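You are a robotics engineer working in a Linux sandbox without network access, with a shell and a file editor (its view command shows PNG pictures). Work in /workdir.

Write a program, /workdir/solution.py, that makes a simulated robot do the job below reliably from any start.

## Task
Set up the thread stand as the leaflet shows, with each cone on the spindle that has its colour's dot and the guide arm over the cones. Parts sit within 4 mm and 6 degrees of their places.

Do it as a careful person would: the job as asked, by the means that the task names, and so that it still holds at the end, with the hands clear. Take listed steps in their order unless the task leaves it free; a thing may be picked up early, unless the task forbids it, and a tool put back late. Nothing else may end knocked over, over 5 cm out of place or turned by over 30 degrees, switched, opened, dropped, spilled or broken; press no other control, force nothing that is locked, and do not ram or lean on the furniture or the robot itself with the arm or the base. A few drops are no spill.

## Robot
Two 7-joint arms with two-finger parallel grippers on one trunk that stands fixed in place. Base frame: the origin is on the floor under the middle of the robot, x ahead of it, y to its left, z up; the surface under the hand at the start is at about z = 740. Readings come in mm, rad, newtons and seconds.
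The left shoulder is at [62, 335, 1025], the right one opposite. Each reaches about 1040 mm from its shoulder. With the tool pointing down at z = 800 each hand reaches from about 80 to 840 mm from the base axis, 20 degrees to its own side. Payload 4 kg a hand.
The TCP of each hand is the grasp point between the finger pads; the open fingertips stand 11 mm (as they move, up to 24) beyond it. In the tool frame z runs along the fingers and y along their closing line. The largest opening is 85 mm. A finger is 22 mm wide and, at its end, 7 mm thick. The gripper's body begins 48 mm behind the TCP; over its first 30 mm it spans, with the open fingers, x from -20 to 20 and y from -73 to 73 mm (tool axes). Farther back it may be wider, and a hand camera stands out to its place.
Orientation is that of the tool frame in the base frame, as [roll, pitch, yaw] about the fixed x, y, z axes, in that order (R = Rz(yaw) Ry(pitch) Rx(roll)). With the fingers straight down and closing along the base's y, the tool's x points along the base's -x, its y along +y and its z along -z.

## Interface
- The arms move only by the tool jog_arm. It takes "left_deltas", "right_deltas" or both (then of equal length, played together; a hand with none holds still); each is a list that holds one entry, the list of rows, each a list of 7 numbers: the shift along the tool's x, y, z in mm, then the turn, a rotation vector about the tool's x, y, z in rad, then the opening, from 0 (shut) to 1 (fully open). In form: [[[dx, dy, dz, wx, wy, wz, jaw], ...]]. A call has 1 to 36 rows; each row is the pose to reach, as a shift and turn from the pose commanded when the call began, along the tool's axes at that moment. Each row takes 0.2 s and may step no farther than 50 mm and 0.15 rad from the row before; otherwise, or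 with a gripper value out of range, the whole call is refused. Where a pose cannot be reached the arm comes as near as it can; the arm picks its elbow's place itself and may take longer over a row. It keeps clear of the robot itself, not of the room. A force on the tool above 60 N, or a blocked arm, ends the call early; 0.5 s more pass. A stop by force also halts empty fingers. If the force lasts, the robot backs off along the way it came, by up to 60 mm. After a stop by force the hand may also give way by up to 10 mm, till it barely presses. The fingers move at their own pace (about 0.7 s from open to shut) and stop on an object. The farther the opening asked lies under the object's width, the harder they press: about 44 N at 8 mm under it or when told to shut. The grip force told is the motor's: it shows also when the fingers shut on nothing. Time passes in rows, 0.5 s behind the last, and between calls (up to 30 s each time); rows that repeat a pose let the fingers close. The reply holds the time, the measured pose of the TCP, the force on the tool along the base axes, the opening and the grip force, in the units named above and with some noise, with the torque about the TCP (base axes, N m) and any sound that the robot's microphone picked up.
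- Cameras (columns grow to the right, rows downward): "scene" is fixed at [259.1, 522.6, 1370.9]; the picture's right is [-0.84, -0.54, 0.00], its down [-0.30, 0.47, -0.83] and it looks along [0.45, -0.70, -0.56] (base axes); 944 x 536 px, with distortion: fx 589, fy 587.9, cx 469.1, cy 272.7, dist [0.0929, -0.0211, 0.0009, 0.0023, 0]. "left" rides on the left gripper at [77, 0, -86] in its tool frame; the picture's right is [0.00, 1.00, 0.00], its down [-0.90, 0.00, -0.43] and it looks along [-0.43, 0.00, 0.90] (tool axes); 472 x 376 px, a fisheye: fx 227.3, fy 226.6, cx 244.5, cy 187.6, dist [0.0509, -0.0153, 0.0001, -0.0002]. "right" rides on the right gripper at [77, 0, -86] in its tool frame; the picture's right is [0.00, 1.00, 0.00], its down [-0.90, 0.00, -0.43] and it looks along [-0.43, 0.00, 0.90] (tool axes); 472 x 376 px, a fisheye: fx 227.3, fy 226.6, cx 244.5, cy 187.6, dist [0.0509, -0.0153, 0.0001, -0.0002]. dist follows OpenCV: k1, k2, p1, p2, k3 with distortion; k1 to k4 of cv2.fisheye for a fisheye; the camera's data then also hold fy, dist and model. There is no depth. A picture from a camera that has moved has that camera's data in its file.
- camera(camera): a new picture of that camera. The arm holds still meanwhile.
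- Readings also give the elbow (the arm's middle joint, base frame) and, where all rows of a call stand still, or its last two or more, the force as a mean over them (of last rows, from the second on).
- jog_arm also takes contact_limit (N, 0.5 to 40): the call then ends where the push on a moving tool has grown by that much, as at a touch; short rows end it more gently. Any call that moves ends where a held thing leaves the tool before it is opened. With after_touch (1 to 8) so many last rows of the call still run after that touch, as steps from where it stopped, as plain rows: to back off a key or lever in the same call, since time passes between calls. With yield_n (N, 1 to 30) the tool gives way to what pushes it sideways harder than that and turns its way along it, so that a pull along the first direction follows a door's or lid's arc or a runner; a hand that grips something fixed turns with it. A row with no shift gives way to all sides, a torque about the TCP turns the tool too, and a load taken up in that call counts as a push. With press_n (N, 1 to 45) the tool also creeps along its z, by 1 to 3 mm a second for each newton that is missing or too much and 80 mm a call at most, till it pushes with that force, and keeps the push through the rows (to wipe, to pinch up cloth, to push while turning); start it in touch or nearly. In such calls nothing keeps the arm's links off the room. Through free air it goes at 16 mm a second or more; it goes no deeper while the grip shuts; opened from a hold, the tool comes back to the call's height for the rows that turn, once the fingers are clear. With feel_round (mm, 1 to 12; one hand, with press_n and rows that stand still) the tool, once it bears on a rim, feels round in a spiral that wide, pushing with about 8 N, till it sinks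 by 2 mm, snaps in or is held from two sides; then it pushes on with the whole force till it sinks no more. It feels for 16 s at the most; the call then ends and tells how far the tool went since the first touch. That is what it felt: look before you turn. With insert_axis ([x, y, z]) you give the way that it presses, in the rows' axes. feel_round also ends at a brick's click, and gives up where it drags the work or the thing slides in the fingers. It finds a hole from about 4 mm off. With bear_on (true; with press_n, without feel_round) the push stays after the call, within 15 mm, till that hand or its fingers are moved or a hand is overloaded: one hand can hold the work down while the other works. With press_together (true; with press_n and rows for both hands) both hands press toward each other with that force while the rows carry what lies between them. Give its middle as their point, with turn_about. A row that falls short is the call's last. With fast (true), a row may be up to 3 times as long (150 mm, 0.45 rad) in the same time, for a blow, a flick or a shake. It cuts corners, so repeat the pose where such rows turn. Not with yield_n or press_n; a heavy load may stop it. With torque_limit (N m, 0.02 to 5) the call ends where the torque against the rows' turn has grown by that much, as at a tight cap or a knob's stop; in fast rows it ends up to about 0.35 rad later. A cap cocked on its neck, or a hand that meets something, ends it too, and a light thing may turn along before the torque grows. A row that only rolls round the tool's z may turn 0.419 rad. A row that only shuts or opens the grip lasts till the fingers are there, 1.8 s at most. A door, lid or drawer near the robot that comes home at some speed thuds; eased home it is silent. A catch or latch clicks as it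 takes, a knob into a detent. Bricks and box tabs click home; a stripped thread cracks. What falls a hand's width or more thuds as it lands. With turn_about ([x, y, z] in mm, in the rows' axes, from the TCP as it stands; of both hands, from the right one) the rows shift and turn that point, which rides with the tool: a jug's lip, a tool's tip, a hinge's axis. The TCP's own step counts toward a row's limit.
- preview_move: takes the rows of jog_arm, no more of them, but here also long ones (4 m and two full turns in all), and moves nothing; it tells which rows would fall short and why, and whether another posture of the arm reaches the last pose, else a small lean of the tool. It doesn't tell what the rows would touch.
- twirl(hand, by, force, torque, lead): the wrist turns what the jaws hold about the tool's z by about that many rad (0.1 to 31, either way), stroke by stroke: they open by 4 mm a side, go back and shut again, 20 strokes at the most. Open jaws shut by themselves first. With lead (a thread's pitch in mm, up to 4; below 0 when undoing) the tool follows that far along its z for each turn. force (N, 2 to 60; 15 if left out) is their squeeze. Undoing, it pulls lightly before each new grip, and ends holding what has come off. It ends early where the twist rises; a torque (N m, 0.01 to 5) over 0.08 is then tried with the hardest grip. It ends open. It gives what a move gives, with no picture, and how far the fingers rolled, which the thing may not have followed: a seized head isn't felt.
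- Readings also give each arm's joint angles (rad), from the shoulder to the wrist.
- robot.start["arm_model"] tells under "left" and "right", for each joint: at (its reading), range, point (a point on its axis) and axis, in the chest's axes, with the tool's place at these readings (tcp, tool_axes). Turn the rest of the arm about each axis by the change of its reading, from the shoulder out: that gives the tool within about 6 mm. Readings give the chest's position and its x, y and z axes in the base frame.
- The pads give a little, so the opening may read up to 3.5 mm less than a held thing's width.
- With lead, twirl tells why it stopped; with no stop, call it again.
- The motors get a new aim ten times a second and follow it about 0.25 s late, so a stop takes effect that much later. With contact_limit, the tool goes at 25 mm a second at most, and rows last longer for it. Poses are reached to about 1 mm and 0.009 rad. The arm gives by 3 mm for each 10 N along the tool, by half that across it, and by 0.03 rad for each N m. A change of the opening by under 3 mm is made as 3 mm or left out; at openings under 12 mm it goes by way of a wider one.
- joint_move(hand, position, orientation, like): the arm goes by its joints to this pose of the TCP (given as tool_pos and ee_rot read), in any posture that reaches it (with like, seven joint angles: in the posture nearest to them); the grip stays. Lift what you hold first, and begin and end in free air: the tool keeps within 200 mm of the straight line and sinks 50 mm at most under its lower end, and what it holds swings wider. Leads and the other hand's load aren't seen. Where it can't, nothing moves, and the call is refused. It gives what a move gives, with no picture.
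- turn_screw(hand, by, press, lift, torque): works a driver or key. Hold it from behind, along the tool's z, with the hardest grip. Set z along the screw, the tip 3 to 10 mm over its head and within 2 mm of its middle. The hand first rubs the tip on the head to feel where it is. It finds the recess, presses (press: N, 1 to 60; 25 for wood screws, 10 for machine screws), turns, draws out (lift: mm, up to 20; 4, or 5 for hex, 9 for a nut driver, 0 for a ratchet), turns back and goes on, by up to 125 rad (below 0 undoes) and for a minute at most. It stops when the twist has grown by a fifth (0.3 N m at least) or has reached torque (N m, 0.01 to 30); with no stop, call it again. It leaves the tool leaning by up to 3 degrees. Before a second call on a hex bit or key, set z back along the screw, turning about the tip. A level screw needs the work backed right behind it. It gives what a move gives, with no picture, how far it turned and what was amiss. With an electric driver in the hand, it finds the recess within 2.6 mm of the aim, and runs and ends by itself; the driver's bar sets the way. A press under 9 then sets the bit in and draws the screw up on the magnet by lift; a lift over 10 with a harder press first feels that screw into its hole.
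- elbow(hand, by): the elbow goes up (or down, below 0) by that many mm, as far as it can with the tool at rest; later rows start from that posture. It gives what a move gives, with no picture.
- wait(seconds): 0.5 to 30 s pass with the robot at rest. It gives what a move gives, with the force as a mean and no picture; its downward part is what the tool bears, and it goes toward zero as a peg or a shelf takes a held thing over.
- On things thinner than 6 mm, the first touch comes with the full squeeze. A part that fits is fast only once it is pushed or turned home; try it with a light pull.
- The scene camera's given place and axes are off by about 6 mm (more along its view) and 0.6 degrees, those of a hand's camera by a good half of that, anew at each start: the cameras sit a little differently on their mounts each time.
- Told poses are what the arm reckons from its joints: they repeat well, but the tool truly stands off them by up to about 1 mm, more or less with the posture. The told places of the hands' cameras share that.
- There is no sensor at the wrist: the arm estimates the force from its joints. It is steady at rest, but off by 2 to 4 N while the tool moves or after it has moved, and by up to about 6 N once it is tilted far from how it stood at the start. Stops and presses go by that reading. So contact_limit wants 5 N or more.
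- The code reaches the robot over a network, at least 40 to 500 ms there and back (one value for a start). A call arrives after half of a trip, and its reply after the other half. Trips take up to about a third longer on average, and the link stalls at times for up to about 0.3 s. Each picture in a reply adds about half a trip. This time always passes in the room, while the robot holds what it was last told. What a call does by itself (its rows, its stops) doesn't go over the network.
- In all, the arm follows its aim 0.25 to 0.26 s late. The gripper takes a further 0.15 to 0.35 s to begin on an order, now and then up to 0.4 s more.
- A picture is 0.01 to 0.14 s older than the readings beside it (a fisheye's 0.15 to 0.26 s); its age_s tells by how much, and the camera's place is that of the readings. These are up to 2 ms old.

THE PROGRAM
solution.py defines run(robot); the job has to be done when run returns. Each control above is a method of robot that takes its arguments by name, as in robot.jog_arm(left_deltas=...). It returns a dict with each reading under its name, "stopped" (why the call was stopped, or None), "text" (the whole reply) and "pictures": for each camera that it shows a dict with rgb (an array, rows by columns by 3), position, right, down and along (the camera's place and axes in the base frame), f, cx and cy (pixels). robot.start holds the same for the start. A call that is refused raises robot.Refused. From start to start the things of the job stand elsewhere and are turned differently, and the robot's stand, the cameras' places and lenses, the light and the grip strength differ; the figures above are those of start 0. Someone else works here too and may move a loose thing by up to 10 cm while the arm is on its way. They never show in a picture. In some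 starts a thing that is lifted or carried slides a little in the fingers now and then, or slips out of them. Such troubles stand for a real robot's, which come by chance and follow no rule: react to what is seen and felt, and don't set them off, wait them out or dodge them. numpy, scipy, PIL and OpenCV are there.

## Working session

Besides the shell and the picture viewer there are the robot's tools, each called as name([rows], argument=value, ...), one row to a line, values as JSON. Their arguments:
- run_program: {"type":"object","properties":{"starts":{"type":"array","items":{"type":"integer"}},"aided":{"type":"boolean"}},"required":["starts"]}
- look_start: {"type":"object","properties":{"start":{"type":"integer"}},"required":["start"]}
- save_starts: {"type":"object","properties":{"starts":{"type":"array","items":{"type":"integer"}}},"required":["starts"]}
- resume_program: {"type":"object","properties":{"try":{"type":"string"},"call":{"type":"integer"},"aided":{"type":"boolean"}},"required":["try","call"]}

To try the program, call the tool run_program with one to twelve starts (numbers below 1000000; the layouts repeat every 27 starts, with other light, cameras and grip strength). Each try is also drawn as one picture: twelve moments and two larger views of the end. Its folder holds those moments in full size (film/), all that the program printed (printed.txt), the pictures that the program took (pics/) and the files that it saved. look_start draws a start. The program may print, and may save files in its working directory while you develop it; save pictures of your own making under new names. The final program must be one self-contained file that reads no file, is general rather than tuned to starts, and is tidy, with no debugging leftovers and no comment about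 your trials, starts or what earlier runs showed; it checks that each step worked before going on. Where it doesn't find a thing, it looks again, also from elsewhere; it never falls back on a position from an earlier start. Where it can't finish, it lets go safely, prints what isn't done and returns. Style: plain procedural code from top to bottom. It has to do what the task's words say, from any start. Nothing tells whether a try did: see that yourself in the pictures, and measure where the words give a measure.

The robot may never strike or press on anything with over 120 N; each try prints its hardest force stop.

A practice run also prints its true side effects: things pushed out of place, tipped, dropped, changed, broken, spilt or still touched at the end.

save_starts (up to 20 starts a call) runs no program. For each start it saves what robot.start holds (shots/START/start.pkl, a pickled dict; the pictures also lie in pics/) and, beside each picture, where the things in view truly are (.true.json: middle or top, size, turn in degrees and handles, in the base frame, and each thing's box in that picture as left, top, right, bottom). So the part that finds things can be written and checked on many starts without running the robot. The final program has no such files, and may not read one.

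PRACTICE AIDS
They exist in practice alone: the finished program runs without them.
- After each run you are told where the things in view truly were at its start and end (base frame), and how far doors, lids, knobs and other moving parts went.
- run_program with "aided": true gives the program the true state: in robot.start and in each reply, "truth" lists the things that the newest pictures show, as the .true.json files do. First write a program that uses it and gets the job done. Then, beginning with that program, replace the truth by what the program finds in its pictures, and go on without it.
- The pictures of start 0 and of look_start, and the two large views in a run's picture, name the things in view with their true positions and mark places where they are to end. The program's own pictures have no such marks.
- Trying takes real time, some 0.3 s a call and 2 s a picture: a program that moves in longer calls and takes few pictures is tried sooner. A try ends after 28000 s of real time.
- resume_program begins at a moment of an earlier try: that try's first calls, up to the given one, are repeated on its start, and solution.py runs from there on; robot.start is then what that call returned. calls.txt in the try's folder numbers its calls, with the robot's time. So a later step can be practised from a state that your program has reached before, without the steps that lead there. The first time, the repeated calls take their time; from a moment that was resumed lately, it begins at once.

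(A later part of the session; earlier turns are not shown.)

run_program(starts=[0,2,4,8,11,17,19,20,22,23,25,26])

```text
start 0: the program ran to its end; ended at 102 s after 51 calls; force stops 0; side effects: none; picture: runs/006_start0/film.png
truly, at the start (base frame, mm): stand base middle [676.0, -178.0, 784.0], turned -88.0 degrees; cone dish middle [660.0, 23.0, 745.0], turned 147.0 degrees; cone holder middle [565.0, -25.0, 761.0], turned -32.0 degrees; cone dish middle [598.0, 139.0, 745.0], turned -11.0 degrees; cone holder middle [760.0, 8.0, 761.0], turned 138.0 degrees; cone dish middle [730.0, 214.0, 745.0], turned -88.0 degrees; cone holder middle [766.0, 142.0, 761.0], turned -95.0 degrees; overlock cone middle [509.0, -347.0, 795.0], turned 178.0 degrees; overlock cone middle [505.0, -259.0, 795.0], turned -95.0 degrees; overlock cone middle [680.0, -563.0, 795.0], turned -141.0 degrees; square mast middle [572.0, -169.0, 746.0], turned 142.0 degrees; guide arm middle [872.0, -359.0, 753.0], turned -163.0 degrees; roll spindle middle [630.0, 300.0, 767.0], turned 90.0 degrees; roll spindle middle [710.0, 300.0, 767.0], turned 90.0 degrees; spindle block middle [710.0, 300.0, 749.0], turned -90.0 degrees
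truly, at the end (base frame, mm): stand base middle [676.0, -178.0, 784.0], turned -88.0 degrees; cone dish middle [660.0, 23.0, 745.0], turned 147.0 degrees; cone holder middle [565.0, -25.0, 761.0], turned -32.0 degrees; cone dish middle [598.0, 139.0, 745.0], turned -11.0 degrees; cone holder middle [760.0, 8.0, 761.0], turned 138.0 degrees; cone dish middle [730.0, 214.0, 745.0], turned -88.0 degrees; cone holder middle [766.0, 142.0, 761.0], turned -95.0 degrees; overlock cone middle [509.0, -347.0, 795.0], turned 178.0 degrees; overlock cone middle [505.0, -259.0, 795.0], turned -95.0 degrees; overlock cone middle [680.0, -563.0, 795.0], turned -141.0 degrees; square mast middle [572.0, -169.0, 746.0], turned 142.0 degrees; guide arm middle [872.0, -359.0, 753.0], turned -163.0 degrees; guide bar middle [587.0, 500.0, 746.0], turned -90.0 degrees; roll spindle middle [630.0, 300.0, 767.0], turned 90.0 degrees; dispenser base middle [687.0, 500.0, 771.0], turned -90.0 degrees; roll spindle middle [710.0, 300.0, 767.0], turned 90.0 degrees
[ 678.37 -176.66  739.98] 8

start 2: the program crashed; ended at 4 s after 1 calls; force stops 0; side effects: none; picture: runs/006_start2/film.png
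truly, at the start (base frame, mm): stand base middle [697.0, 116.0, 784.0], turned 91.0 degrees; cone dish middle [558.0, 258.0, 745.0], turned 10.0 degrees; cone holder middle [502.0, 429.0, 761.0], turned -95.0 degrees; cone dish middle [614.0, 390.0, 745.0], turned -129.0 degrees; cone holder middle [400.0, 136.0, 761.0], turned -53.0 degrees; cone dish middle [807.0, 407.0, 745.0], turned 97.0 degrees; cone holder middle [659.0, 303.0, 761.0], turned -142.0 degrees; overlock cone middle [700.0, -116.0, 795.0], turned 126.0 degrees; overlock cone middle [610.0, -366.0, 795.0], turned -62.0 degrees; overlock cone middle [418.0, 44.0, 795.0], turned -118.0 degrees; square mast middle [512.0, 22.0, 746.0], turned 123.0 degrees; guide arm middle [805.0, -256.0, 753.0], turned -87.0 degrees; roll spindle middle [580.0, 500.0, 767.0], turned 90.0 degrees; roll spindle middle [660.0, 500.0, 767.0], turned 90.0 degrees; spindle block middle [660.0, 500.0, 749.0], turned -90.0 degrees; guide bar middle [537.0, 700.0, 746.0], turned -90.0 degrees
truly, at the end (base frame, mm): stand base middle [697.0, 116.0, 784.0], turned 91.0 degrees; cone dish middle [558.0, 258.0, 745.0], turned 10.0 degrees; cone holder middle [502.0, 429.0, 761.0], turned -95.0 degrees; cone dish middle [614.0, 390.0, 745.0], turned -129.0 degrees; cone holder middle [400.0, 136.0, 761.0], turned -53.0 degrees; cone dish middle [807.0, 407.0, 745.0], turned 97.0 degrees; cone holder middle [659.0, 303.0, 761.0], turned -142.0 degrees; overlock cone middle [700.0, -116.0, 795.0], turned 126.0 degrees; overlock cone middle [610.0, -366.0, 795.0], turned -62.0 degrees; overlock cone middle [418.0, 44.0, 795.0], turned -118.0 degrees; square mast middle [512.0, 22.0, 746.0], turned 123.0 degrees; guide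 arm middle [805.0, -256.0, 753.0], turned -87.0 degrees; roll spindle middle [580.0, 500.0, 767.0], turned 90.0 degrees; roll spindle middle [660.0, 500.0, 767.0], turned 90.0 degrees; spindle block middle [660.0, 500.0, 749.0], turned -90.0 degrees; roll spindle middle [740.0, 500.0, 767.0], turned 90.0 degrees
Traceback (most recent call last):
  File "solution.py", line 922, in run
    try: _run(spy)
         ~~~~^^^^^
  File "solution.py", line 898, in run
    views += sweep_table(robot)
             ~~~~~~~~~~~^^^^^^^
  File "solution.py", line 867, in sweep_table
    travel(robot, hand, pose, 85.0)
    ~~~~~~^^^^^^^^^^^^^^^^^^^^^^^^^
  File "solution.py", line 810, in travel
    raise Trouble(stopped)
<run_path>.Trouble: the arm fell short

start 4: the program ran to its end; ended at 96 s after 50 calls; force stops 0; side effects: none; picture: runs/006_start4/film.png
truly, at the start (base frame, mm): stand base middle [605.0, 43.0, 784.0], turned -76.0 degrees; cone dish middle [569.0, 372.0, 745.0], turned -32.0 degrees; cone holder middle [469.0, 343.0, 761.0], turned 116.0 degrees; cone dish middle [397.0, 90.0, 745.0], turned -154.0 degrees; cone holder middle [604.0, 237.0, 761.0], turned 140.0 degrees; cone dish middle [695.0, 294.0, 745.0], turned -150.0 degrees; cone holder middle [332.0, 182.0, 761.0], turned 122.0 degrees; overlock cone middle [539.0, -163.0, 795.0], turned -84.0 degrees; overlock cone middle [383.0, -23.0, 795.0], turned 34.0 degrees; overlock cone middle [505.0, -381.0, 795.0], turned -102.0 degrees; square mast middle [485.0, 0.0, 746.0], turned 141.0 degrees; guide arm middle [698.0, -326.0, 753.0], turned -115.0 degrees; roll spindle middle [530.0, 450.0, 767.0], turned 90.0 degrees
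truly, at the end (base frame, mm): stand base middle [605.0, 43.0, 784.0], turned -76.0 degrees; cone dish middle [569.0, 372.0, 745.0], turned -32.0 degrees; cone holder middle [469.0, 343.0, 761.0], turned 116.0 degrees; cone dish middle [397.0, 90.0, 745.0], turned -154.0 degrees; cone holder middle [604.0, 237.0, 761.0], turned 140.0 degrees; cone dish middle [695.0, 294.0, 745.0], turned -150.0 degrees; cone holder middle [332.0, 182.0, 761.0], turned 122.0 degrees; overlock cone middle [539.0, -163.0, 795.0], turned -84.0 degrees; overlock cone middle [383.0, -23.0, 795.0], turned 34.0 degrees; overlock cone middle [505.0, -381.0, 795.0], turned -102.0 degrees; square mast middle [485.0, 0.0, 746.0], turned 141.0 degrees; guide arm middle [698.0, -326.0, 753.0], turned -115.0 degrees; roll spindle middle [530.0, 450.0, 767.0], turned 90.0 degrees; roll spindle middle [610.0, 450.0, 767.0], turned 90.0 degrees; spindle block middle [610.0, 450.0, 749.0], turned -90.0 degrees; roll spindle middle [690.0, 450.0, 767.0], turned 90.0 degrees
[606.67  45.03 739.96] 8

start 8: the program ran to its end; ended at 108 s after 50 calls; force stops 0; side effects: none; picture: runs/006_start8/film.png
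truly, at the start (base frame, mm): stand base middle [689.0, -122.0, 784.0], turned 176.0 degrees; cone dish middle [457.0, 276.0, 745.0], turned -146.0 degrees; cone holder middle [609.0, 107.0, 761.0], turned -172.0 degrees; cone dish middle [369.0, 94.0, 745.0], turned 35.0 degrees; cone holder middle [432.0, -96.0, 761.0], turned 132.0 degrees; cone dish middle [685.0, 86.0, 745.0], turned 2.0 degrees; cone holder middle [798.0, 53.0, 761.0], turned 20.0 degrees; overlock cone middle [681.0, -357.0, 795.0], turned 108.0 degrees; overlock cone middle [518.0, -260.0, 795.0], turned 11.0 degrees; overlock cone middle [696.0, -263.0, 795.0], turned -6.0 degrees; square mast middle [528.0, -72.0, 746.0], turned 141.0 degrees; guide arm middle [901.0, -364.0, 753.0], turned 148.0 degrees; roll spindle middle [580.0, 350.0, 767.0], turned 90.0 degrees; roll spindle middle [660.0, 350.0, 767.0], turned 90.0 degrees
truly, at the end (base frame, mm): stand base middle [689.0, -122.0, 784.0], turned 176.0 degrees; cone dish middle [457.0, 276.0, 745.0], turned -146.0 degrees; cone holder middle [609.0, 107.0, 761.0], turned -172.0 degrees; cone dish middle [369.0, 94.0, 745.0], turned 35.0 degrees; cone holder middle [432.0, -96.0, 761.0], turned 132.0 degrees; cone dish middle [685.0, 86.0, 745.0], turned 2.0 degrees; cone holder middle [798.0, 53.0, 761.0], turned 20.0 degrees; overlock cone middle [681.0, -357.0, 795.0], turned 108.0 degrees; overlock cone middle [518.0, -260.0, 795.0], turned 11.0 degrees; overlock cone middle [696.0, -263.0, 795.0], turned -6.0 degrees; square mast middle [528.0, -72.0, 746.0], turned 141.0 degrees; guide arm middle [901.0, -364.0, 753.0], turned 148.0 degrees; roll spindle middle [580.0, 350.0, 767.0], turned 90.0 degrees; guide bar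 middle [537.0, 550.0, 746.0], turned -90.0 degrees; roll spindle middle [660.0, 350.0, 767.0], turned 90.0 degrees; spindle block middle [660.0, 350.0, 749.0], turned -90.0 degrees
[ 691.23 -123.09  740.  ] 8

start 11: the program crashed; ended at 4 s after 1 calls; force stops 0; side effects: none; picture: runs/006_start11/film.png
truly, at the start (base frame, mm): stand base middle [599.0, 50.0, 784.0], turned -90.0 degrees; cone dish middle [426.0, 295.0, 745.0], turned -172.0 degrees; cone holder middle [552.0, 434.0, 761.0], turned -126.0 degrees; cone dish middle [586.0, 260.0, 745.0], turned 101.0 degrees; cone holder middle [735.0, 373.0, 761.0], turned -90.0 degrees; cone dish middle [727.0, 137.0, 745.0], turned 81.0 degrees; cone holder middle [709.0, 266.0, 761.0], turned -34.0 degrees; overlock cone middle [725.0, 33.0, 795.0], turned -74.0 degrees; overlock cone middle [557.0, -151.0, 795.0], turned -60.0 degrees; overlock cone middle [401.0, -85.0, 795.0], turned 100.0 degrees; square mast middle [453.0, 123.0, 746.0], turned 121.0 degrees; guide arm middle [816.0, -238.0, 753.0], turned 34.0 degrees; roll spindle middle [530.0, 500.0, 767.0], turned 90.0 degrees; roll spindle middle [610.0, 500.0, 767.0], turned 90.0 degrees; spindle block middle [610.0, 500.0, 749.0], turned -90.0 degrees; roll spindle middle [690.0, 500.0, 767.0], turned 90.0 degrees
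truly, at the end (base frame, mm): stand base middle [599.0, 50.0, 784.0], turned -90.0 degrees; cone dish middle [426.0, 295.0, 745.0], turned -172.0 degrees; cone holder middle [552.0, 434.0, 761.0], turned -126.0 degrees; cone dish middle [586.0, 260.0, 745.0], turned 101.0 degrees; cone holder middle [735.0, 373.0, 761.0], turned -90.0 degrees; cone dish middle [727.0, 137.0, 745.0], turned 81.0 degrees; cone holder middle [709.0, 266.0, 761.0], turned -34.0 degrees; overlock cone middle [725.0, 33.0, 795.0], turned -74.0 degrees; overlock cone middle [557.0, -151.0, 795.0], turned -60.0 degrees; overlock cone middle [401.0, -85.0, 795.0], turned 100.0 degrees; square mast middle [453.0, 123.0, 746.0], turned 121.0 degrees; guide arm middle [816.0, -238.0, 753.0], turned 34.0 degrees; roll spindle middle [530.0, 500.0, 767.0], turned 90.0 degrees; roll spindle middle [610.0, 500.0, 767.0], turned 90.0 degrees; spindle block middle [610.0, 500.0, 749.0], turned -90.0 degrees; roll spindle middle [690.0, 500.0, 767.0], turned 90.0 degrees
Traceback (most recent call last):
  File "solution.py", line 922, in run
    try: _run(spy)
         ~~~~^^^^^
  File "solution.py", line 898, in run
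    views += sweep_table(robot)
             ~~~~~~~~~~~^^^^^^^
  File "solution.py", line 867, in sweep_table
    travel(robot, hand, pose, 85.0)
    ~~~~~~^^^^^^^^^^^^^^^^^^^^^^^^^
  File "solution.py", line 810, in travel
    raise Trouble(stopped)
<run_path>.Trouble: the arm fell short

start 17: the program ran to its end; ended at 106 s after 50 calls; force stops 0; side effects: none; picture: runs/006_start17/film.png
truly, at the start (base frame, mm): stand base middle [676.0, 26.0, 784.0], turned -92.0 degrees; cone dish middle [794.0, 235.0, 745.0], turned -119.0 degrees; cone holder middle [813.0, 422.0, 761.0], turned -179.0 degrees; cone dish middle [511.0, 1.0, 745.0], turned -162.0 degrees; cone holder middle [705.0, 384.0, 761.0], turned -9.0 degrees; cone dish middle [488.0, 217.0, 745.0], turned -46.0 degrees; cone holder middle [580.0, 223.0, 761.0], turned 8.0 degrees; overlock cone middle [690.0, -320.0, 795.0], turned 31.0 degrees; overlock cone middle [453.0, 116.0, 795.0], turned -98.0 degrees; overlock cone middle [520.0, -90.0, 795.0], turned -178.0 degrees; square mast middle [575.0, 33.0, 746.0], turned 140.0 degrees; guide arm middle [914.0, -208.0, 753.0], turned -35.0 degrees; roll spindle middle [630.0, 500.0, 767.0], turned 90.0 degrees; roll spindle middle [710.0, 500.0, 767.0], turned 90.0 degrees; spindle block middle [710.0, 500.0, 749.0], turned -90.0 degrees
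truly, at the end (base frame, mm): stand base middle [676.0, 26.0, 784.0], turned -92.0 degrees; cone dish middle [794.0, 235.0, 745.0], turned -119.0 degrees; cone holder middle [813.0, 422.0, 761.0], turned -179.0 degrees; cone dish middle [511.0, 1.0, 745.0], turned -162.0 degrees; cone holder middle [705.0, 384.0, 761.0], turned -9.0 degrees; cone dish middle [488.0, 217.0, 745.0], turned -46.0 degrees; cone holder middle [580.0, 223.0, 761.0], turned 8.0 degrees; overlock cone middle [690.0, -320.0, 795.0], turned 31.0 degrees; overlock cone middle [453.0, 116.0, 795.0], turned -98.0 degrees; overlock cone middle [520.0, -90.0, 795.0], turned -178.0 degrees; square mast middle [575.0, 33.0, 746.0], turned 140.0 degrees; guide arm middle [914.0, -208.0, 753.0], turned -35.0 degrees; roll spindle middle [630.0, 500.0, 767.0], turned 90.0 degrees; folded teal t-shirt middle [536.0, -664.0, 770.0], turned -89.0 degrees; roll spindle middle [710.0, 500.0, 767.0], turned 90.0 degrees; folded teal t-shirt middle [542.0, -658.0, 750.0], turned -91.0 degrees
[676.01  28.36 739.89] 8

start 19: the program crashed; ended at 16 s after 7 calls; force stops 0; side effects: none; picture: runs/006_start19/film.png
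truly, at the start (base frame, mm): stand base middle [742.0, -141.0, 784.0], turned 83.0 degrees; cone dish middle [517.0, 32.0, 745.0], turned -45.0 degrees; cone holder middle [618.0, 122.0, 761.0], turned -86.0 degrees; cone dish middle [769.0, 165.0, 745.0], turned 118.0 degrees; cone holder middle [787.0, 82.0, 761.0], turned -159.0 degrees; cone dish middle [533.0, 200.0, 745.0], turned 118.0 degrees; cone holder middle [695.0, 30.0, 761.0], turned -9.0 degrees; overlock cone middle [507.0, -236.0, 795.0], turned 133.0 degrees; overlock cone middle [582.0, -341.0, 795.0], turned -27.0 degrees; overlock cone middle [779.0, -418.0, 795.0], turned -144.0 degrees; square mast middle [611.0, -135.0, 746.0], turned 152.0 degrees; guide arm middle [727.0, -576.0, 753.0], turned -158.0 degrees; roll spindle middle [630.0, 300.0, 767.0], turned 90.0 degrees; roll spindle middle [710.0, 300.0, 767.0], turned 90.0 degrees; spindle block middle [710.0, 300.0, 749.0], turned -90.0 degrees; roll spindle middle [790.0, 300.0, 767.0], turned 90.0 degrees
truly, at the end (base frame, mm): stand base middle [742.0, -141.0, 784.0], turned 83.0 degrees; cone dish middle [517.0, 32.0, 745.0], turned -45.0 degrees; cone holder middle [618.0, 122.0, 761.0], turned -86.0 degrees; cone dish middle [769.0, 165.0, 745.0], turned 118.0 degrees; cone holder middle [787.0, 82.0, 761.0], turned -159.0 degrees; cone dish middle [533.0, 200.0, 745.0], turned 118.0 degrees; cone holder middle [695.0, 30.0, 761.0], turned -9.0 degrees; overlock cone middle [507.0, -236.0, 795.0], turned 133.0 degrees; overlock cone middle [582.0, -341.0, 795.0], turned -27.0 degrees; overlock cone middle [779.0, -418.0, 795.0], turned -144.0 degrees; square mast middle [611.0, -135.0, 746.0], turned 152.0 degrees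; guide arm middle [727.0, -576.0, 753.0], turned -158.0 degrees; guide bar middle [587.0, 500.0, 746.0], turned -90.0 degrees; roll spindle middle [630.0, 300.0, 767.0], turned 90.0 degrees; dispenser base middle [687.0, 500.0, 771.0], turned -90.0 degrees; roll spindle middle [710.0, 300.0, 767.0], turned 90.0 degrees
Traceback (most recent call last):
  File "solution.py", line 922, in run
    try: _run(spy)
         ~~~~^^^^^
  File "solution.py", line 898, in run
    views += sweep_table(robot)
             ~~~~~~~~~~~^^^^^^^
  File "solution.py", line 867, in sweep_table
    travel(robot, hand, pose, 85.0)
    ~~~~~~^^^^^^^^^^^^^^^^^^^^^^^^^
  File "solution.py", line 810, in travel
    raise Trouble(stopped)
<run_path>.Trouble: the arm fell short

start 20: the program ran to its end; ended at 100 s after 50 calls; force stops 0; side effects: none; picture: runs/006_start20/film.png
truly, at the start (base frame, mm): stand base middle [596.0, -10.0, 784.0], turned -90.0 degrees; cone dish middle [432.0, 237.0, 745.0], turned 161.0 degrees; cone holder middle [689.0, 357.0, 761.0], turned -143.0 degrees; cone dish middle [384.0, -28.0, 745.0], turned 158.0 degrees; cone holder middle [734.0, -1.0, 761.0], turned 176.0 degrees; cone dish middle [665.0, 252.0, 745.0], turned 5.0 degrees; cone holder middle [453.0, 340.0, 761.0], turned 47.0 degrees; overlock cone middle [511.0, -254.0, 795.0], turned 179.0 degrees; overlock cone middle [723.0, 89.0, 795.0], turned -87.0 degrees; overlock cone middle [611.0, -284.0, 795.0], turned 135.0 degrees; square mast middle [493.0, 80.0, 746.0], turned 142.0 degrees; guide arm middle [780.0, -272.0, 753.0], turned 147.0 degrees; roll spindle middle [530.0, 450.0, 767.0], turned 90.0 degrees; roll spindle middle [610.0, 450.0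, 767.0], turned 90.0 degrees
truly, at the end (base frame, mm): stand base middle [596.0, -10.0, 784.0], turned -90.0 degrees; cone dish middle [432.0, 237.0, 745.0], turned 161.0 degrees; cone holder middle [689.0, 357.0, 761.0], turned -143.0 degrees; cone dish middle [384.0, -28.0, 745.0], turned 158.0 degrees; cone holder middle [734.0, -1.0, 761.0], turned 176.0 degrees; cone dish middle [665.0, 252.0, 745.0], turned 5.0 degrees; cone holder middle [453.0, 340.0, 761.0], turned 47.0 degrees; overlock cone middle [511.0, -254.0, 795.0], turned 179.0 degrees; overlock cone middle [723.0, 89.0, 795.0], turned -87.0 degrees; overlock cone middle [611.0, -284.0, 795.0], turned 135.0 degrees; square mast middle [493.0, 80.0, 746.0], turned 142.0 degrees; guide arm middle [780.0, -272.0, 753.0], turned 147.0 degrees; roll spindle middle [530.0, 450.0, 767.0], turned 90.0 degrees; roll spindle middle [610.0, 450.0, 767.0], turned 90.0 degrees; spindle block middle [610.0, 450.0, 749.0], turned -90.0 degrees; roll spindle middle [690.0, 450.0, 767.0], turned 90.0 degrees
[595.9   -8.59 739.96] 8

start 22: the program ran to its end; ended at 113 s after 50 calls; force stops 0; side effects: none; picture: runs/006_start22/film.png
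truly, at the start (base frame, mm): stand base middle [626.0, 42.0, 784.0], turned -88.0 degrees; cone dish middle [752.0, 245.0, 745.0], turned -77.0 degrees; cone holder middle [642.0, 268.0, 761.0], turned 140.0 degrees; cone dish middle [425.0, 14.0, 745.0], turned 139.0 degrees; cone holder middle [458.0, 211.0, 761.0], turned -154.0 degrees; cone dish middle [764.0, 101.0, 745.0], turned 91.0 degrees; cone holder middle [679.0, 386.0, 761.0], turned 125.0 degrees; overlock cone middle [773.0, -244.0, 795.0], turned -131.0 degrees; overlock cone middle [765.0, -40.0, 795.0], turned -35.0 degrees; overlock cone middle [596.0, -222.0, 795.0], turned -20.0 degrees; square mast middle [535.0, 0.0, 746.0], turned 141.0 degrees; guide arm middle [583.0, -350.0, 753.0], turned -160.0 degrees; roll spindle middle [580.0, 450.0, 767.0], turned 90.0 degrees; roll spindle middle [660.0, 450.0, 767.0], turned 90.0 degrees; spindle block middle [660.0, 450.0, 749.0], turned -90.0 degrees; roll spindle middle [740.0, 450.0, 767.0], turned 90.0 degrees
truly, at the end (base frame, mm): stand base middle [626.0, 42.0, 784.0], turned -88.0 degrees; cone dish middle [752.0, 245.0, 745.0], turned -77.0 degrees; cone holder middle [642.0, 268.0, 761.0], turned 140.0 degrees; cone dish middle [425.0, 14.0, 745.0], turned 139.0 degrees; cone holder middle [458.0, 211.0, 761.0], turned -154.0 degrees; cone dish middle [764.0, 101.0, 745.0], turned 91.0 degrees; cone holder middle [679.0, 386.0, 761.0], turned 125.0 degrees; overlock cone middle [773.0, -244.0, 795.0], turned -131.0 degrees; overlock cone middle [765.0, -40.0, 795.0], turned -35.0 degrees; overlock cone middle [596.0, -222.0, 795.0], turned -20.0 degrees; square mast middle [535.0, 0.0, 746.0], turned 141.0 degrees; guide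 arm middle [583.0, -350.0, 753.0], turned -160.0 degrees; roll spindle middle [580.0, 450.0, 767.0], turned 90.0 degrees; roll spindle middle [660.0, 450.0, 767.0], turned 90.0 degrees; spindle block middle [660.0, 450.0, 749.0], turned -90.0 degrees; guide bar middle [537.0, 650.0, 746.0], turned -90.0 degrees
[625.43  42.99 739.99] 8

start 23: the program ran to its end; ended at 99 s after 50 calls; force stops 0; side effects: none; picture: runs/006_start23/film.png
truly, at the start (base frame, mm): stand base middle [639.0, 35.0, 784.0], turned -5.0 degrees; cone dish middle [404.0, 275.0, 745.0], turned 23.0 degrees; cone holder middle [740.0, 202.0, 761.0], turned 13.0 degrees; cone dish middle [618.0, 204.0, 745.0], turned -110.0 degrees; cone holder middle [494.0, 340.0, 761.0], turned 59.0 degrees; cone dish middle [626.0, 299.0, 745.0], turned 30.0 degrees; cone holder middle [680.0, 380.0, 761.0], turned -19.0 degrees; overlock cone middle [353.0, -30.0, 795.0], turned -155.0 degrees; overlock cone middle [497.0, 227.0, 795.0], turned -37.0 degrees; overlock cone middle [471.0, -303.0, 795.0], turned -108.0 degrees; square mast middle [477.0, 73.0, 746.0], turned 138.0 degrees; guide arm middle [636.0, -192.0, 753.0], turned 167.0 degrees
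truly, at the end (base frame, mm): stand base middle [639.0, 35.0, 784.0], turned -5.0 degrees; cone dish middle [404.0, 275.0, 745.0], turned 23.0 degrees; cone holder middle [740.0, 202.0, 761.0], turned 13.0 degrees; cone dish middle [618.0, 204.0, 745.0], turned -110.0 degrees; cone holder middle [494.0, 340.0, 761.0], turned 59.0 degrees; cone dish middle [626.0, 299.0, 745.0], turned 30.0 degrees; cone holder middle [680.0, 380.0, 761.0], turned -19.0 degrees; overlock cone middle [353.0, -30.0, 795.0], turned -155.0 degrees; overlock cone middle [497.0, 227.0, 795.0], turned -37.0 degrees; overlock cone middle [471.0, -303.0, 795.0], turned -108.0 degrees; square mast middle [477.0, 73.0, 746.0], turned 138.0 degrees; guide arm middle [636.0, -192.0, 753.0], turned 167.0 degrees; roll spindle middle [530.0, 500.0, 767.0], turned 90.0 degrees; roll spindle middle [610.0, 500.0, 767.0], turned 90.0 degrees; spindle block middle [610.0, 500.0, 749.0], turned -90.0 degrees; roll spindle middle [690.0, 500.0, 767.0], turned 90.0 degrees
[641.08  34.87 739.91] 8

start 25: the program ran to its end; ended at 97 s after 50 calls; force stops 0; side effects: none; picture: runs/006_start25/film.png
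truly, at the start (base frame, mm): stand base middle [599.0, -50.0, 784.0], turned -90.0 degrees; cone dish middle [661.0, 184.0, 745.0], turned 32.0 degrees; cone holder middle [547.0, 279.0, 761.0], turned 126.0 degrees; cone dish middle [541.0, 197.0, 745.0], turned -35.0 degrees; cone holder middle [718.0, 5.0, 761.0], turned 131.0 degrees; cone dish middle [624.0, 290.0, 745.0], turned 172.0 degrees; cone holder middle [723.0, 337.0, 761.0], turned 173.0 degrees; overlock cone middle [541.0, -392.0, 795.0], turned -130.0 degrees; overlock cone middle [477.0, -257.0, 795.0], turned -36.0 degrees; overlock cone middle [717.0, -144.0, 795.0], turned 20.0 degrees; square mast middle [442.0, -45.0, 746.0], turned 156.0 degrees; guide arm middle [826.0, -304.0, 753.0], turned 105.0 degrees; roll spindle middle [530.0, 400.0, 767.0], turned 90.0 degrees; roll spindle middle [610.0, 400.0, 767.0], turned 90.0 degrees; spindle block middle [610.0, 400.0, 749.0], turned -90.0 degrees; roll spindle middle [690.0, 400.0, 767.0], turned 90.0 degrees
truly, at the end (base frame, mm): stand base middle [599.0, -50.0, 784.0], turned -90.0 degrees; cone dish middle [661.0, 184.0, 745.0], turned 32.0 degrees; cone holder middle [547.0, 279.0, 761.0], turned 126.0 degrees; cone dish middle [541.0, 197.0, 745.0], turned -35.0 degrees; cone holder middle [718.0, 5.0, 761.0], turned 131.0 degrees; cone dish middle [624.0, 290.0, 745.0], turned 172.0 degrees; cone holder middle [723.0, 337.0, 761.0], turned 173.0 degrees; overlock cone middle [541.0, -392.0, 795.0], turned -130.0 degrees; overlock cone middle [477.0, -257.0, 795.0], turned -36.0 degrees; overlock cone middle [717.0, -144.0, 795.0], turned 20.0 degrees; square mast middle [442.0, -45.0, 746.0], turned 156.0 degrees; guide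 arm middle [826.0, -304.0, 753.0], turned 105.0 degrees; roll spindle middle [530.0, 400.0, 767.0], turned 90.0 degrees; roll spindle middle [610.0, 400.0, 767.0], turned 90.0 degrees; spindle block middle [610.0, 400.0, 749.0], turned -90.0 degrees; guide bar middle [487.0, 600.0, 746.0], turned -90.0 degrees
[599.5  -48.83 739.93] 8

start 26: the program ran to its end; ended at 105 s after 50 calls; force stops 0; side effects: none; picture: runs/006_start26/film.png
truly, at the start (base frame, mm): stand base middle [585.0, -154.0, 784.0], turned -87.0 degrees; cone dish middle [397.0, 92.0, 745.0], turned 158.0 degrees; cone holder middle [395.0, -65.0, 761.0], turned -61.0 degrees; cone dish middle [555.0, 172.0, 745.0], turned 129.0 degrees; cone holder middle [625.0, 64.0, 761.0], turned -56.0 degrees; cone dish middle [717.0, -162.0, 745.0], turned -20.0 degrees; cone holder middle [629.0, 244.0, 761.0], turned 177.0 degrees; overlock cone middle [439.0, -458.0, 795.0], turned 165.0 degrees; overlock cone middle [532.0, -391.0, 795.0], turned 81.0 degrees; overlock cone middle [379.0, -220.0, 795.0], turned 25.0 degrees; square mast middle [480.0, -126.0, 746.0], turned 146.0 degrees; guide arm middle [735.0, -441.0, 753.0], turned -149.0 degrees; roll spindle middle [530.0, 300.0, 767.0], turned 90.0 degrees; roll spindle middle [610.0, 300.0, 767.0], turned 90.0 degrees; spindle block middle [610.0, 300.0, 749.0], turned -90.0 degrees; roll spindle middle [690.0, 300.0, 767.0], turned 90.0 degrees
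truly, at the end (base frame, mm): stand base middle [585.0, -154.0, 784.0], turned -87.0 degrees; cone dish middle [397.0, 92.0, 745.0], turned 158.0 degrees; cone holder middle [395.0, -65.0, 761.0], turned -61.0 degrees; cone dish middle [555.0, 172.0, 745.0], turned 129.0 degrees; cone holder middle [625.0, 64.0, 761.0], turned -56.0 degrees; cone dish middle [717.0, -162.0, 745.0], turned -20.0 degrees; cone holder middle [629.0, 244.0, 761.0], turned 177.0 degrees; overlock cone middle [439.0, -458.0, 795.0], turned 165.0 degrees; overlock cone middle [532.0, -391.0, 795.0], turned 81.0 degrees; overlock cone middle [379.0, -220.0, 795.0], turned 25.0 degrees; square mast middle [480.0, -126.0, 746.0], turned 146.0 degrees; guide arm middle [735.0, -441.0, 753.0], turned -149.0 degrees; roll spindle middle [530.0, 300.0, 767.0], turned 90.0 degrees; guide bar middle [487.0, 500.0, 746.0], turned -90.0 degrees; roll spindle middle [610.0, 300.0, 767.0], turned 90.0 degrees; dispenser base middle [587.0, 500.0, 771.0], turned -90.0 degrees
[ 585.12 -153.04  739.98] 8
```

```bash
cd /workdir && ls && cat build.sh && cat dbg.py && wc -l p*_*.py
```

```text
__pycache__
body.py
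build.sh
dbg.py
dev.py
ex1.py
ex2.py
g0.py
he0.pkl
lib0.py
m0.pkl
mont.py
p1_shapes.py
p2_vision.py
p3_motion.py
p4_survey.py
p9_test.py
pics
runs
shots
snaps.py
solution.py
start0
t1.py
t2.py
t3.py
t4.py
t5.py
t6.py
t7.py
t8.py
t9.py
tab.py
v
#!/bin/bash
cd /workdir; cat p[1-9]_*.py > body.py
if [ "$1" = final ]; then grep -v '# dbg$' body.py > solution.py; else cat body.py dbg.py > solution.py; fi
python3 -m py_compile solution.py


# ---- development wrapper
import pickle, time, traceback
_run = run
class _Spy:
    def __init__(self, robot):
        self.robot, self.start, self.Refused, self.log = robot, robot.start, robot.Refused, []
    def __getattr__(self, name):
        def call(**kw):
            try: r = getattr(self.robot, name)(**kw)
            except self.Refused as e:
                self.log.append((name, kw, 'REFUSED '+str(e))); print('REFUSED', name, e); raise
            self.log.append((name, kw, dict(r)))
            if name != 'preview_move' and r.get('stopped'): print('  [%d] stop:' % (len(self.log)-1), r['stopped'][:110])
            if 'heard' in r['text']: print('  [%d]' % (len(self.log)-1), [l for l in r['text'].split('\n') if 'heard' in l])
            return r
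        return call
def run(robot):
    np.set_printoptions(precision=2, suppress=True, linewidth=200)
    spy = _Spy(robot); WORLD['spy'] = spy
    try: _run(spy)
    finally: pickle.dump((dict(robot.start), spy.log), open('log.pkl', 'wb'))
  221 p1_shapes.py
  335 p2_vision.py
  283 p3_motion.py
   55 p4_survey.py
    6 p9_test.py
  900 total
```

```bash
cd /workdir && cat p1_shapes.py
```

```text
"""Sets up the thread stand: dishes, cone holders, cones, the mast, then the guide arm.

Lengths are in mm and angles in degrees. A thing is a dict with its kind, its origin p and its
axes R in the robot's base frame.
"""
import itertools

import cv2
import numpy as np
from scipy.spatial import ConvexHull
from scipy.spatial.transform import Rotation

# ---------------------------------------------------------------- shapes

TABLE = 740.0
UP = np.array([0.0, 0.0, 1.0])
HANDS = ("left", "right")
COLOURS = ("pink", "green", "yellow")

# The stand in its own frame: x along the row of spindles, y toward the socket, z from the table.
PLATE_TOP = 18.0
SPINDLE_X = (-85.33, 0.0, 85.33)
SPINDLE_Y = -14.0
SPINDLE_TOP = 88.0
DOT_Y = -53.2
SOCKET_Y = 48.3
SOCKET_TOP = 48.0
MAST_HALF = 100.0
BAR_Y = -62.5


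def spin(axis, degrees):
    return Rotation.from_euler(axis, degrees, degrees=True).as_matrix()


def turned(vector):
    return Rotation.from_rotvec(vector, degrees=True).as_matrix()


def turn_of(matrix):
    return Rotation.from_matrix(matrix).as_rotvec(degrees=True)


def angle_between(a, b):
    return float(np.degrees(np.arccos(np.clip(a @ b, -1.0, 1.0))))


def box(xs, ys, zs):
    return np.array([[x, y, z] for x in xs for y in ys for z in zs], float)


def lathe(profile, x=0.0, y=0.0, sides=32):
    """The corners of a round body from its (radius, height) pairs."""
    angles = np.linspace(0, 2 * np.pi, sides, endpoint=False)
    return np.array([[x + r * np.cos(a), y + r * np.sin(a), z] for r, z in profile for a in angles])


def planes_of(corners):
    return np.unique(ConvexHull(corners).equations.round(4), axis=0)


def hull_edges(corners, step, shade=0):
    """Points along the edges of a convex body, one row each.

    A row holds the point, the edge's direction, the outward direction, the normals of the two
    faces that meet there, and whether the picture gets lighter (1) or darker (-1) outward.
    """
    hull = ConvexHull(corners)
    rows = []
    for face, neighbours in enumerate(hull.neighbors):
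        for other in neighbours[neighbours > face]:
            first, second = hull.equations[face, :3], hull.equations[other, :3]
            if first @ second > 0.9999:
                continue
            a, b = corners[np.intersect1d(hull.simplices[face], hull.simplices[other])]
            length = np.linalg.norm(b - a)
            count = int(np.ceil(length / step))
            for share in (np.arange(count) + 0.5) / count:
                rows.append(np.r_[a + share * (b - a), (b - a) / length, first + second, first, second, shade])
    return np.array(rows)


def ring_mark(x, y, z, radius, shade, facing=1.0, count=28):
    """A circle on a face that is square to z, in the rows of hull_edges."""
    rows = []
    for a in np.linspace(0, 2 * np.pi, count, endpoint=False):
        c, s = np.cos(a), np.sin(a)
        rows.append([x + radius * c, y + radius * s, z, -s, c, 0, c, s, 0, 0, 0, facing, 0, 0, 0, shade])
    return np.array(rows)


def square_mark(x, y, z, half, shade, facing=1.0):
    """A square on a face that is square to z, in the rows of hull_edges."""
    rows = []
    for c, s in ((1, 0), (0, 1), (-1, 0), (0, -1)):
        for t in np.linspace(-0.75, 0.75, 7) * half:
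            rows.append([x + half * c - t * s, y + half * s + t * c, z, -s, c, 0, c, s, 0, 0, 0, facing, 0, 0, 0, shade])
    return np.array(rows)


def make_shape(bodies, marks=(), outlined=None, step=2.5):
    """A shape of convex bodies; the first few (outlined) are those that stand out from the table."""
    edges = [hull_edges(body, step) for body in bodies[:outlined]]
    return {
        "bodies": bodies,
        "planes": [planes_of(body) for body in bodies],
        "outline": np.vstack(edges),
        "marks": np.vstack([np.zeros((0, 16)), *marks]),
        "skin": np.unique(np.vstack([hull_edges(body, 14.0)[:, :3] for body in bodies] + bodies).round(), axis=0),
        "radius": max(np.linalg.norm(body, axis=1).max() for body in bodies),
    }


def stand_shape():
    rim = [(3.0, 7.0), (2.1, 4.9), (0.0, 4.0), (3.0, 15.0), (2.1, 17.1), (0.0, PLATE_TOP)]
    plate = np.vstack([lathe(rim, x, y, 8) for x in (-125, 125) for y in (-63, 63)])
    socket = box((-12.2, 12.2), (SOCKET_Y - 12.2, SOCKET_Y + 12.2), (PLATE_TOP, SOCKET_TOP))
    pins = [lathe([(3, PLATE_TOP), (3, SPINDLE_TOP - 6), (1, SPINDLE_TOP)], x, SPINDLE_Y, 12) for x in SPINDLE_X]
    marks = [ring_mark(x, DOT_Y, PLATE_TOP, 6.6, 1, count=40) for x in SPINDLE_X]
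    marks += [square_mark(0, SOCKET_Y, SOCKET_TOP, 12.2, 0), square_mark(0, SOCKET_Y, SOCKET_TOP, 6.7, 1)]
    marks += [hull_edges(pin, 4.0, 1) for pin in pins]
    shape = make_shape([plate, socket] + pins, marks, outlined=1, step=4.0)
    shape["outline"] = shape["outline"][shape["outline"][:, 2] > 12]
    return shape


SHAPES = {
    "stand": stand_shape(),
    "dish": make_shape(
        [lathe([(29, 0), (29, 11)], sides=64)],
        [ring_mark(0, 0, 11, 26.6, 1, count=48)],
    ),
    "holder": make_shape([lathe([(16.9, 0), (12.2, 42)])], [ring_mark(0, 0, 42, 3.4, 1, count=40)]),
    "cone": make_shape(
        [lathe([(21, 5), (26.5, 10), (19, 95), (12, 101)]), lathe([(19, 0), (11, 110)], sides=16)],
        [ring_mark(0, 0, 110, 8.7, 1), ring_mark(0, 0, 110, 11.0, -1)],
        outlined=1,
    ),
    "mast": make_shape([box((-6, 6), (-6, 6), (-MAST_HALF, MAST_HALF))], step=2.0),
    "guide": make_shape(
        [
            box((-100, 100), (BAR_Y - 7.5, BAR_Y + 7.5), (0, 8)),
            box((-5.5, 5.5), (BAR_Y, 0), (0, 8)),
            box((-10.5, 10.5), (-10.5, 10.5), (0, 26)),
        ],
        [ring_mark(x, BAR_Y, 8.3, 5.2, -1) for x in SPINDLE_X],
    ),
}


def finger_tip(gap):
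    """How far the fingertips stand beyond the TCP at an opening."""
    return float(np.interp(gap, [0, 12, 30, 45, 58, 72, 85], [24.3, 24.2, 23.3, 21.6, 19.2, 15.7, 11.2]))


def finger_bodies(gap):
    """The fingers, their links and the palm in the tool frame."""
    tip, half = finger_tip(gap), gap / 2
    bodies = [np.vstack([box((-14, 14), (-20, 20), (-49,)), box((-21, 21), (-42, 42), (-75, -95))])]
    for side in (-1, 1):
        pad = np.vstack([box((-11, 11), (half, half + 7.5), (tip,)), box((-11, 11), (half, half + 13), (tip - 6, tip - 40))])
        outer = np.vstack([box((-14, 14), (half + 1, half + 33), (tip - 44, tip - 55)), box((-14, 14), (56, 72), (-93,))])
        inner = np.vstack([box((-19.5, 19.5), (half + 1, half + 14), (tip - 39, tip - 48)), box((-19.5, 19.5), (6, 20), (-84,))])
        bodies += [body * [1, side, 1] for body in (pad, outer, inner)]
    return bodies


WRIST_BODIES = [
    lathe([(30, -80), (41, -95), (47, -150), (52, -350)], sides=12),
    box((-59, -30), (-18, 18), (-82, -132)),
    box((64, 101), (-15, 15), (-81, -118)),
    box((35, 75), (-8, 8), (-100, -135)),
    box((35, 98), (-48, 48), (-135, -180)),
]
HAND_SHAPES = {}


def hand_shape(gap):
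    key = int(round(gap))
    if key not in HAND_SHAPES:
        HAND_SHAPES[key] = make_shape(finger_bodies(key) + WRIST_BODIES, outlined=1, step=50.0)
    return HAND_SHAPES[key]


def make_thing(kind, p, R, tone="plain"):
    return {"kind": kind, "shape": SHAPES[kind], "p": np.array(p, float), "R": np.array(R, float), "tone": tone}


def to_world(thing, local):
    return thing["p"] + np.asarray(local, float) @ thing["R"].T


def to_local(thing, points):
    return (points - thing["p"]) @ thing["R"]


def distance_to(thing, points, horizon=60.0):
    """The least distance of some points from a thing; it errs on the short side."""
    local = to_local(thing, points)
    least = horizon
    for body, planes in zip(thing["shape"]["bodies"], thing["shape"]["planes"]):
        near = local[((local > body.min(0) - least) & (local < body.max(0) + least)).all(1)]
        if len(near):
            least = min(least, (near @ planes[:, :3].T + planes[:, 3]).max(1).min())
    return least


def hidden_by(thing, eye, points, margin):
    """Which points a thing, grown by a margin, hides from the eye."""
    start, ways = to_local(thing, eye), (points - eye) @ thing["R"]
    hidden = np.zeros(len(points), bool)
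    for planes in thing["shape"]["planes"]:
        room = margin - planes[:, :3] @ start - planes[:, 3]
        rate = ways @ planes[:, :3].T + 1e-9
        share = room / rate
        enter = np.where(rate < 0, share, 0.0).max(1)
        leave = np.where(rate > 0, share, 1.0).min(1)
        hidden |= np.maximum(enter, 0.0) < np.minimum(leave, 1.0)
    return hidden
```

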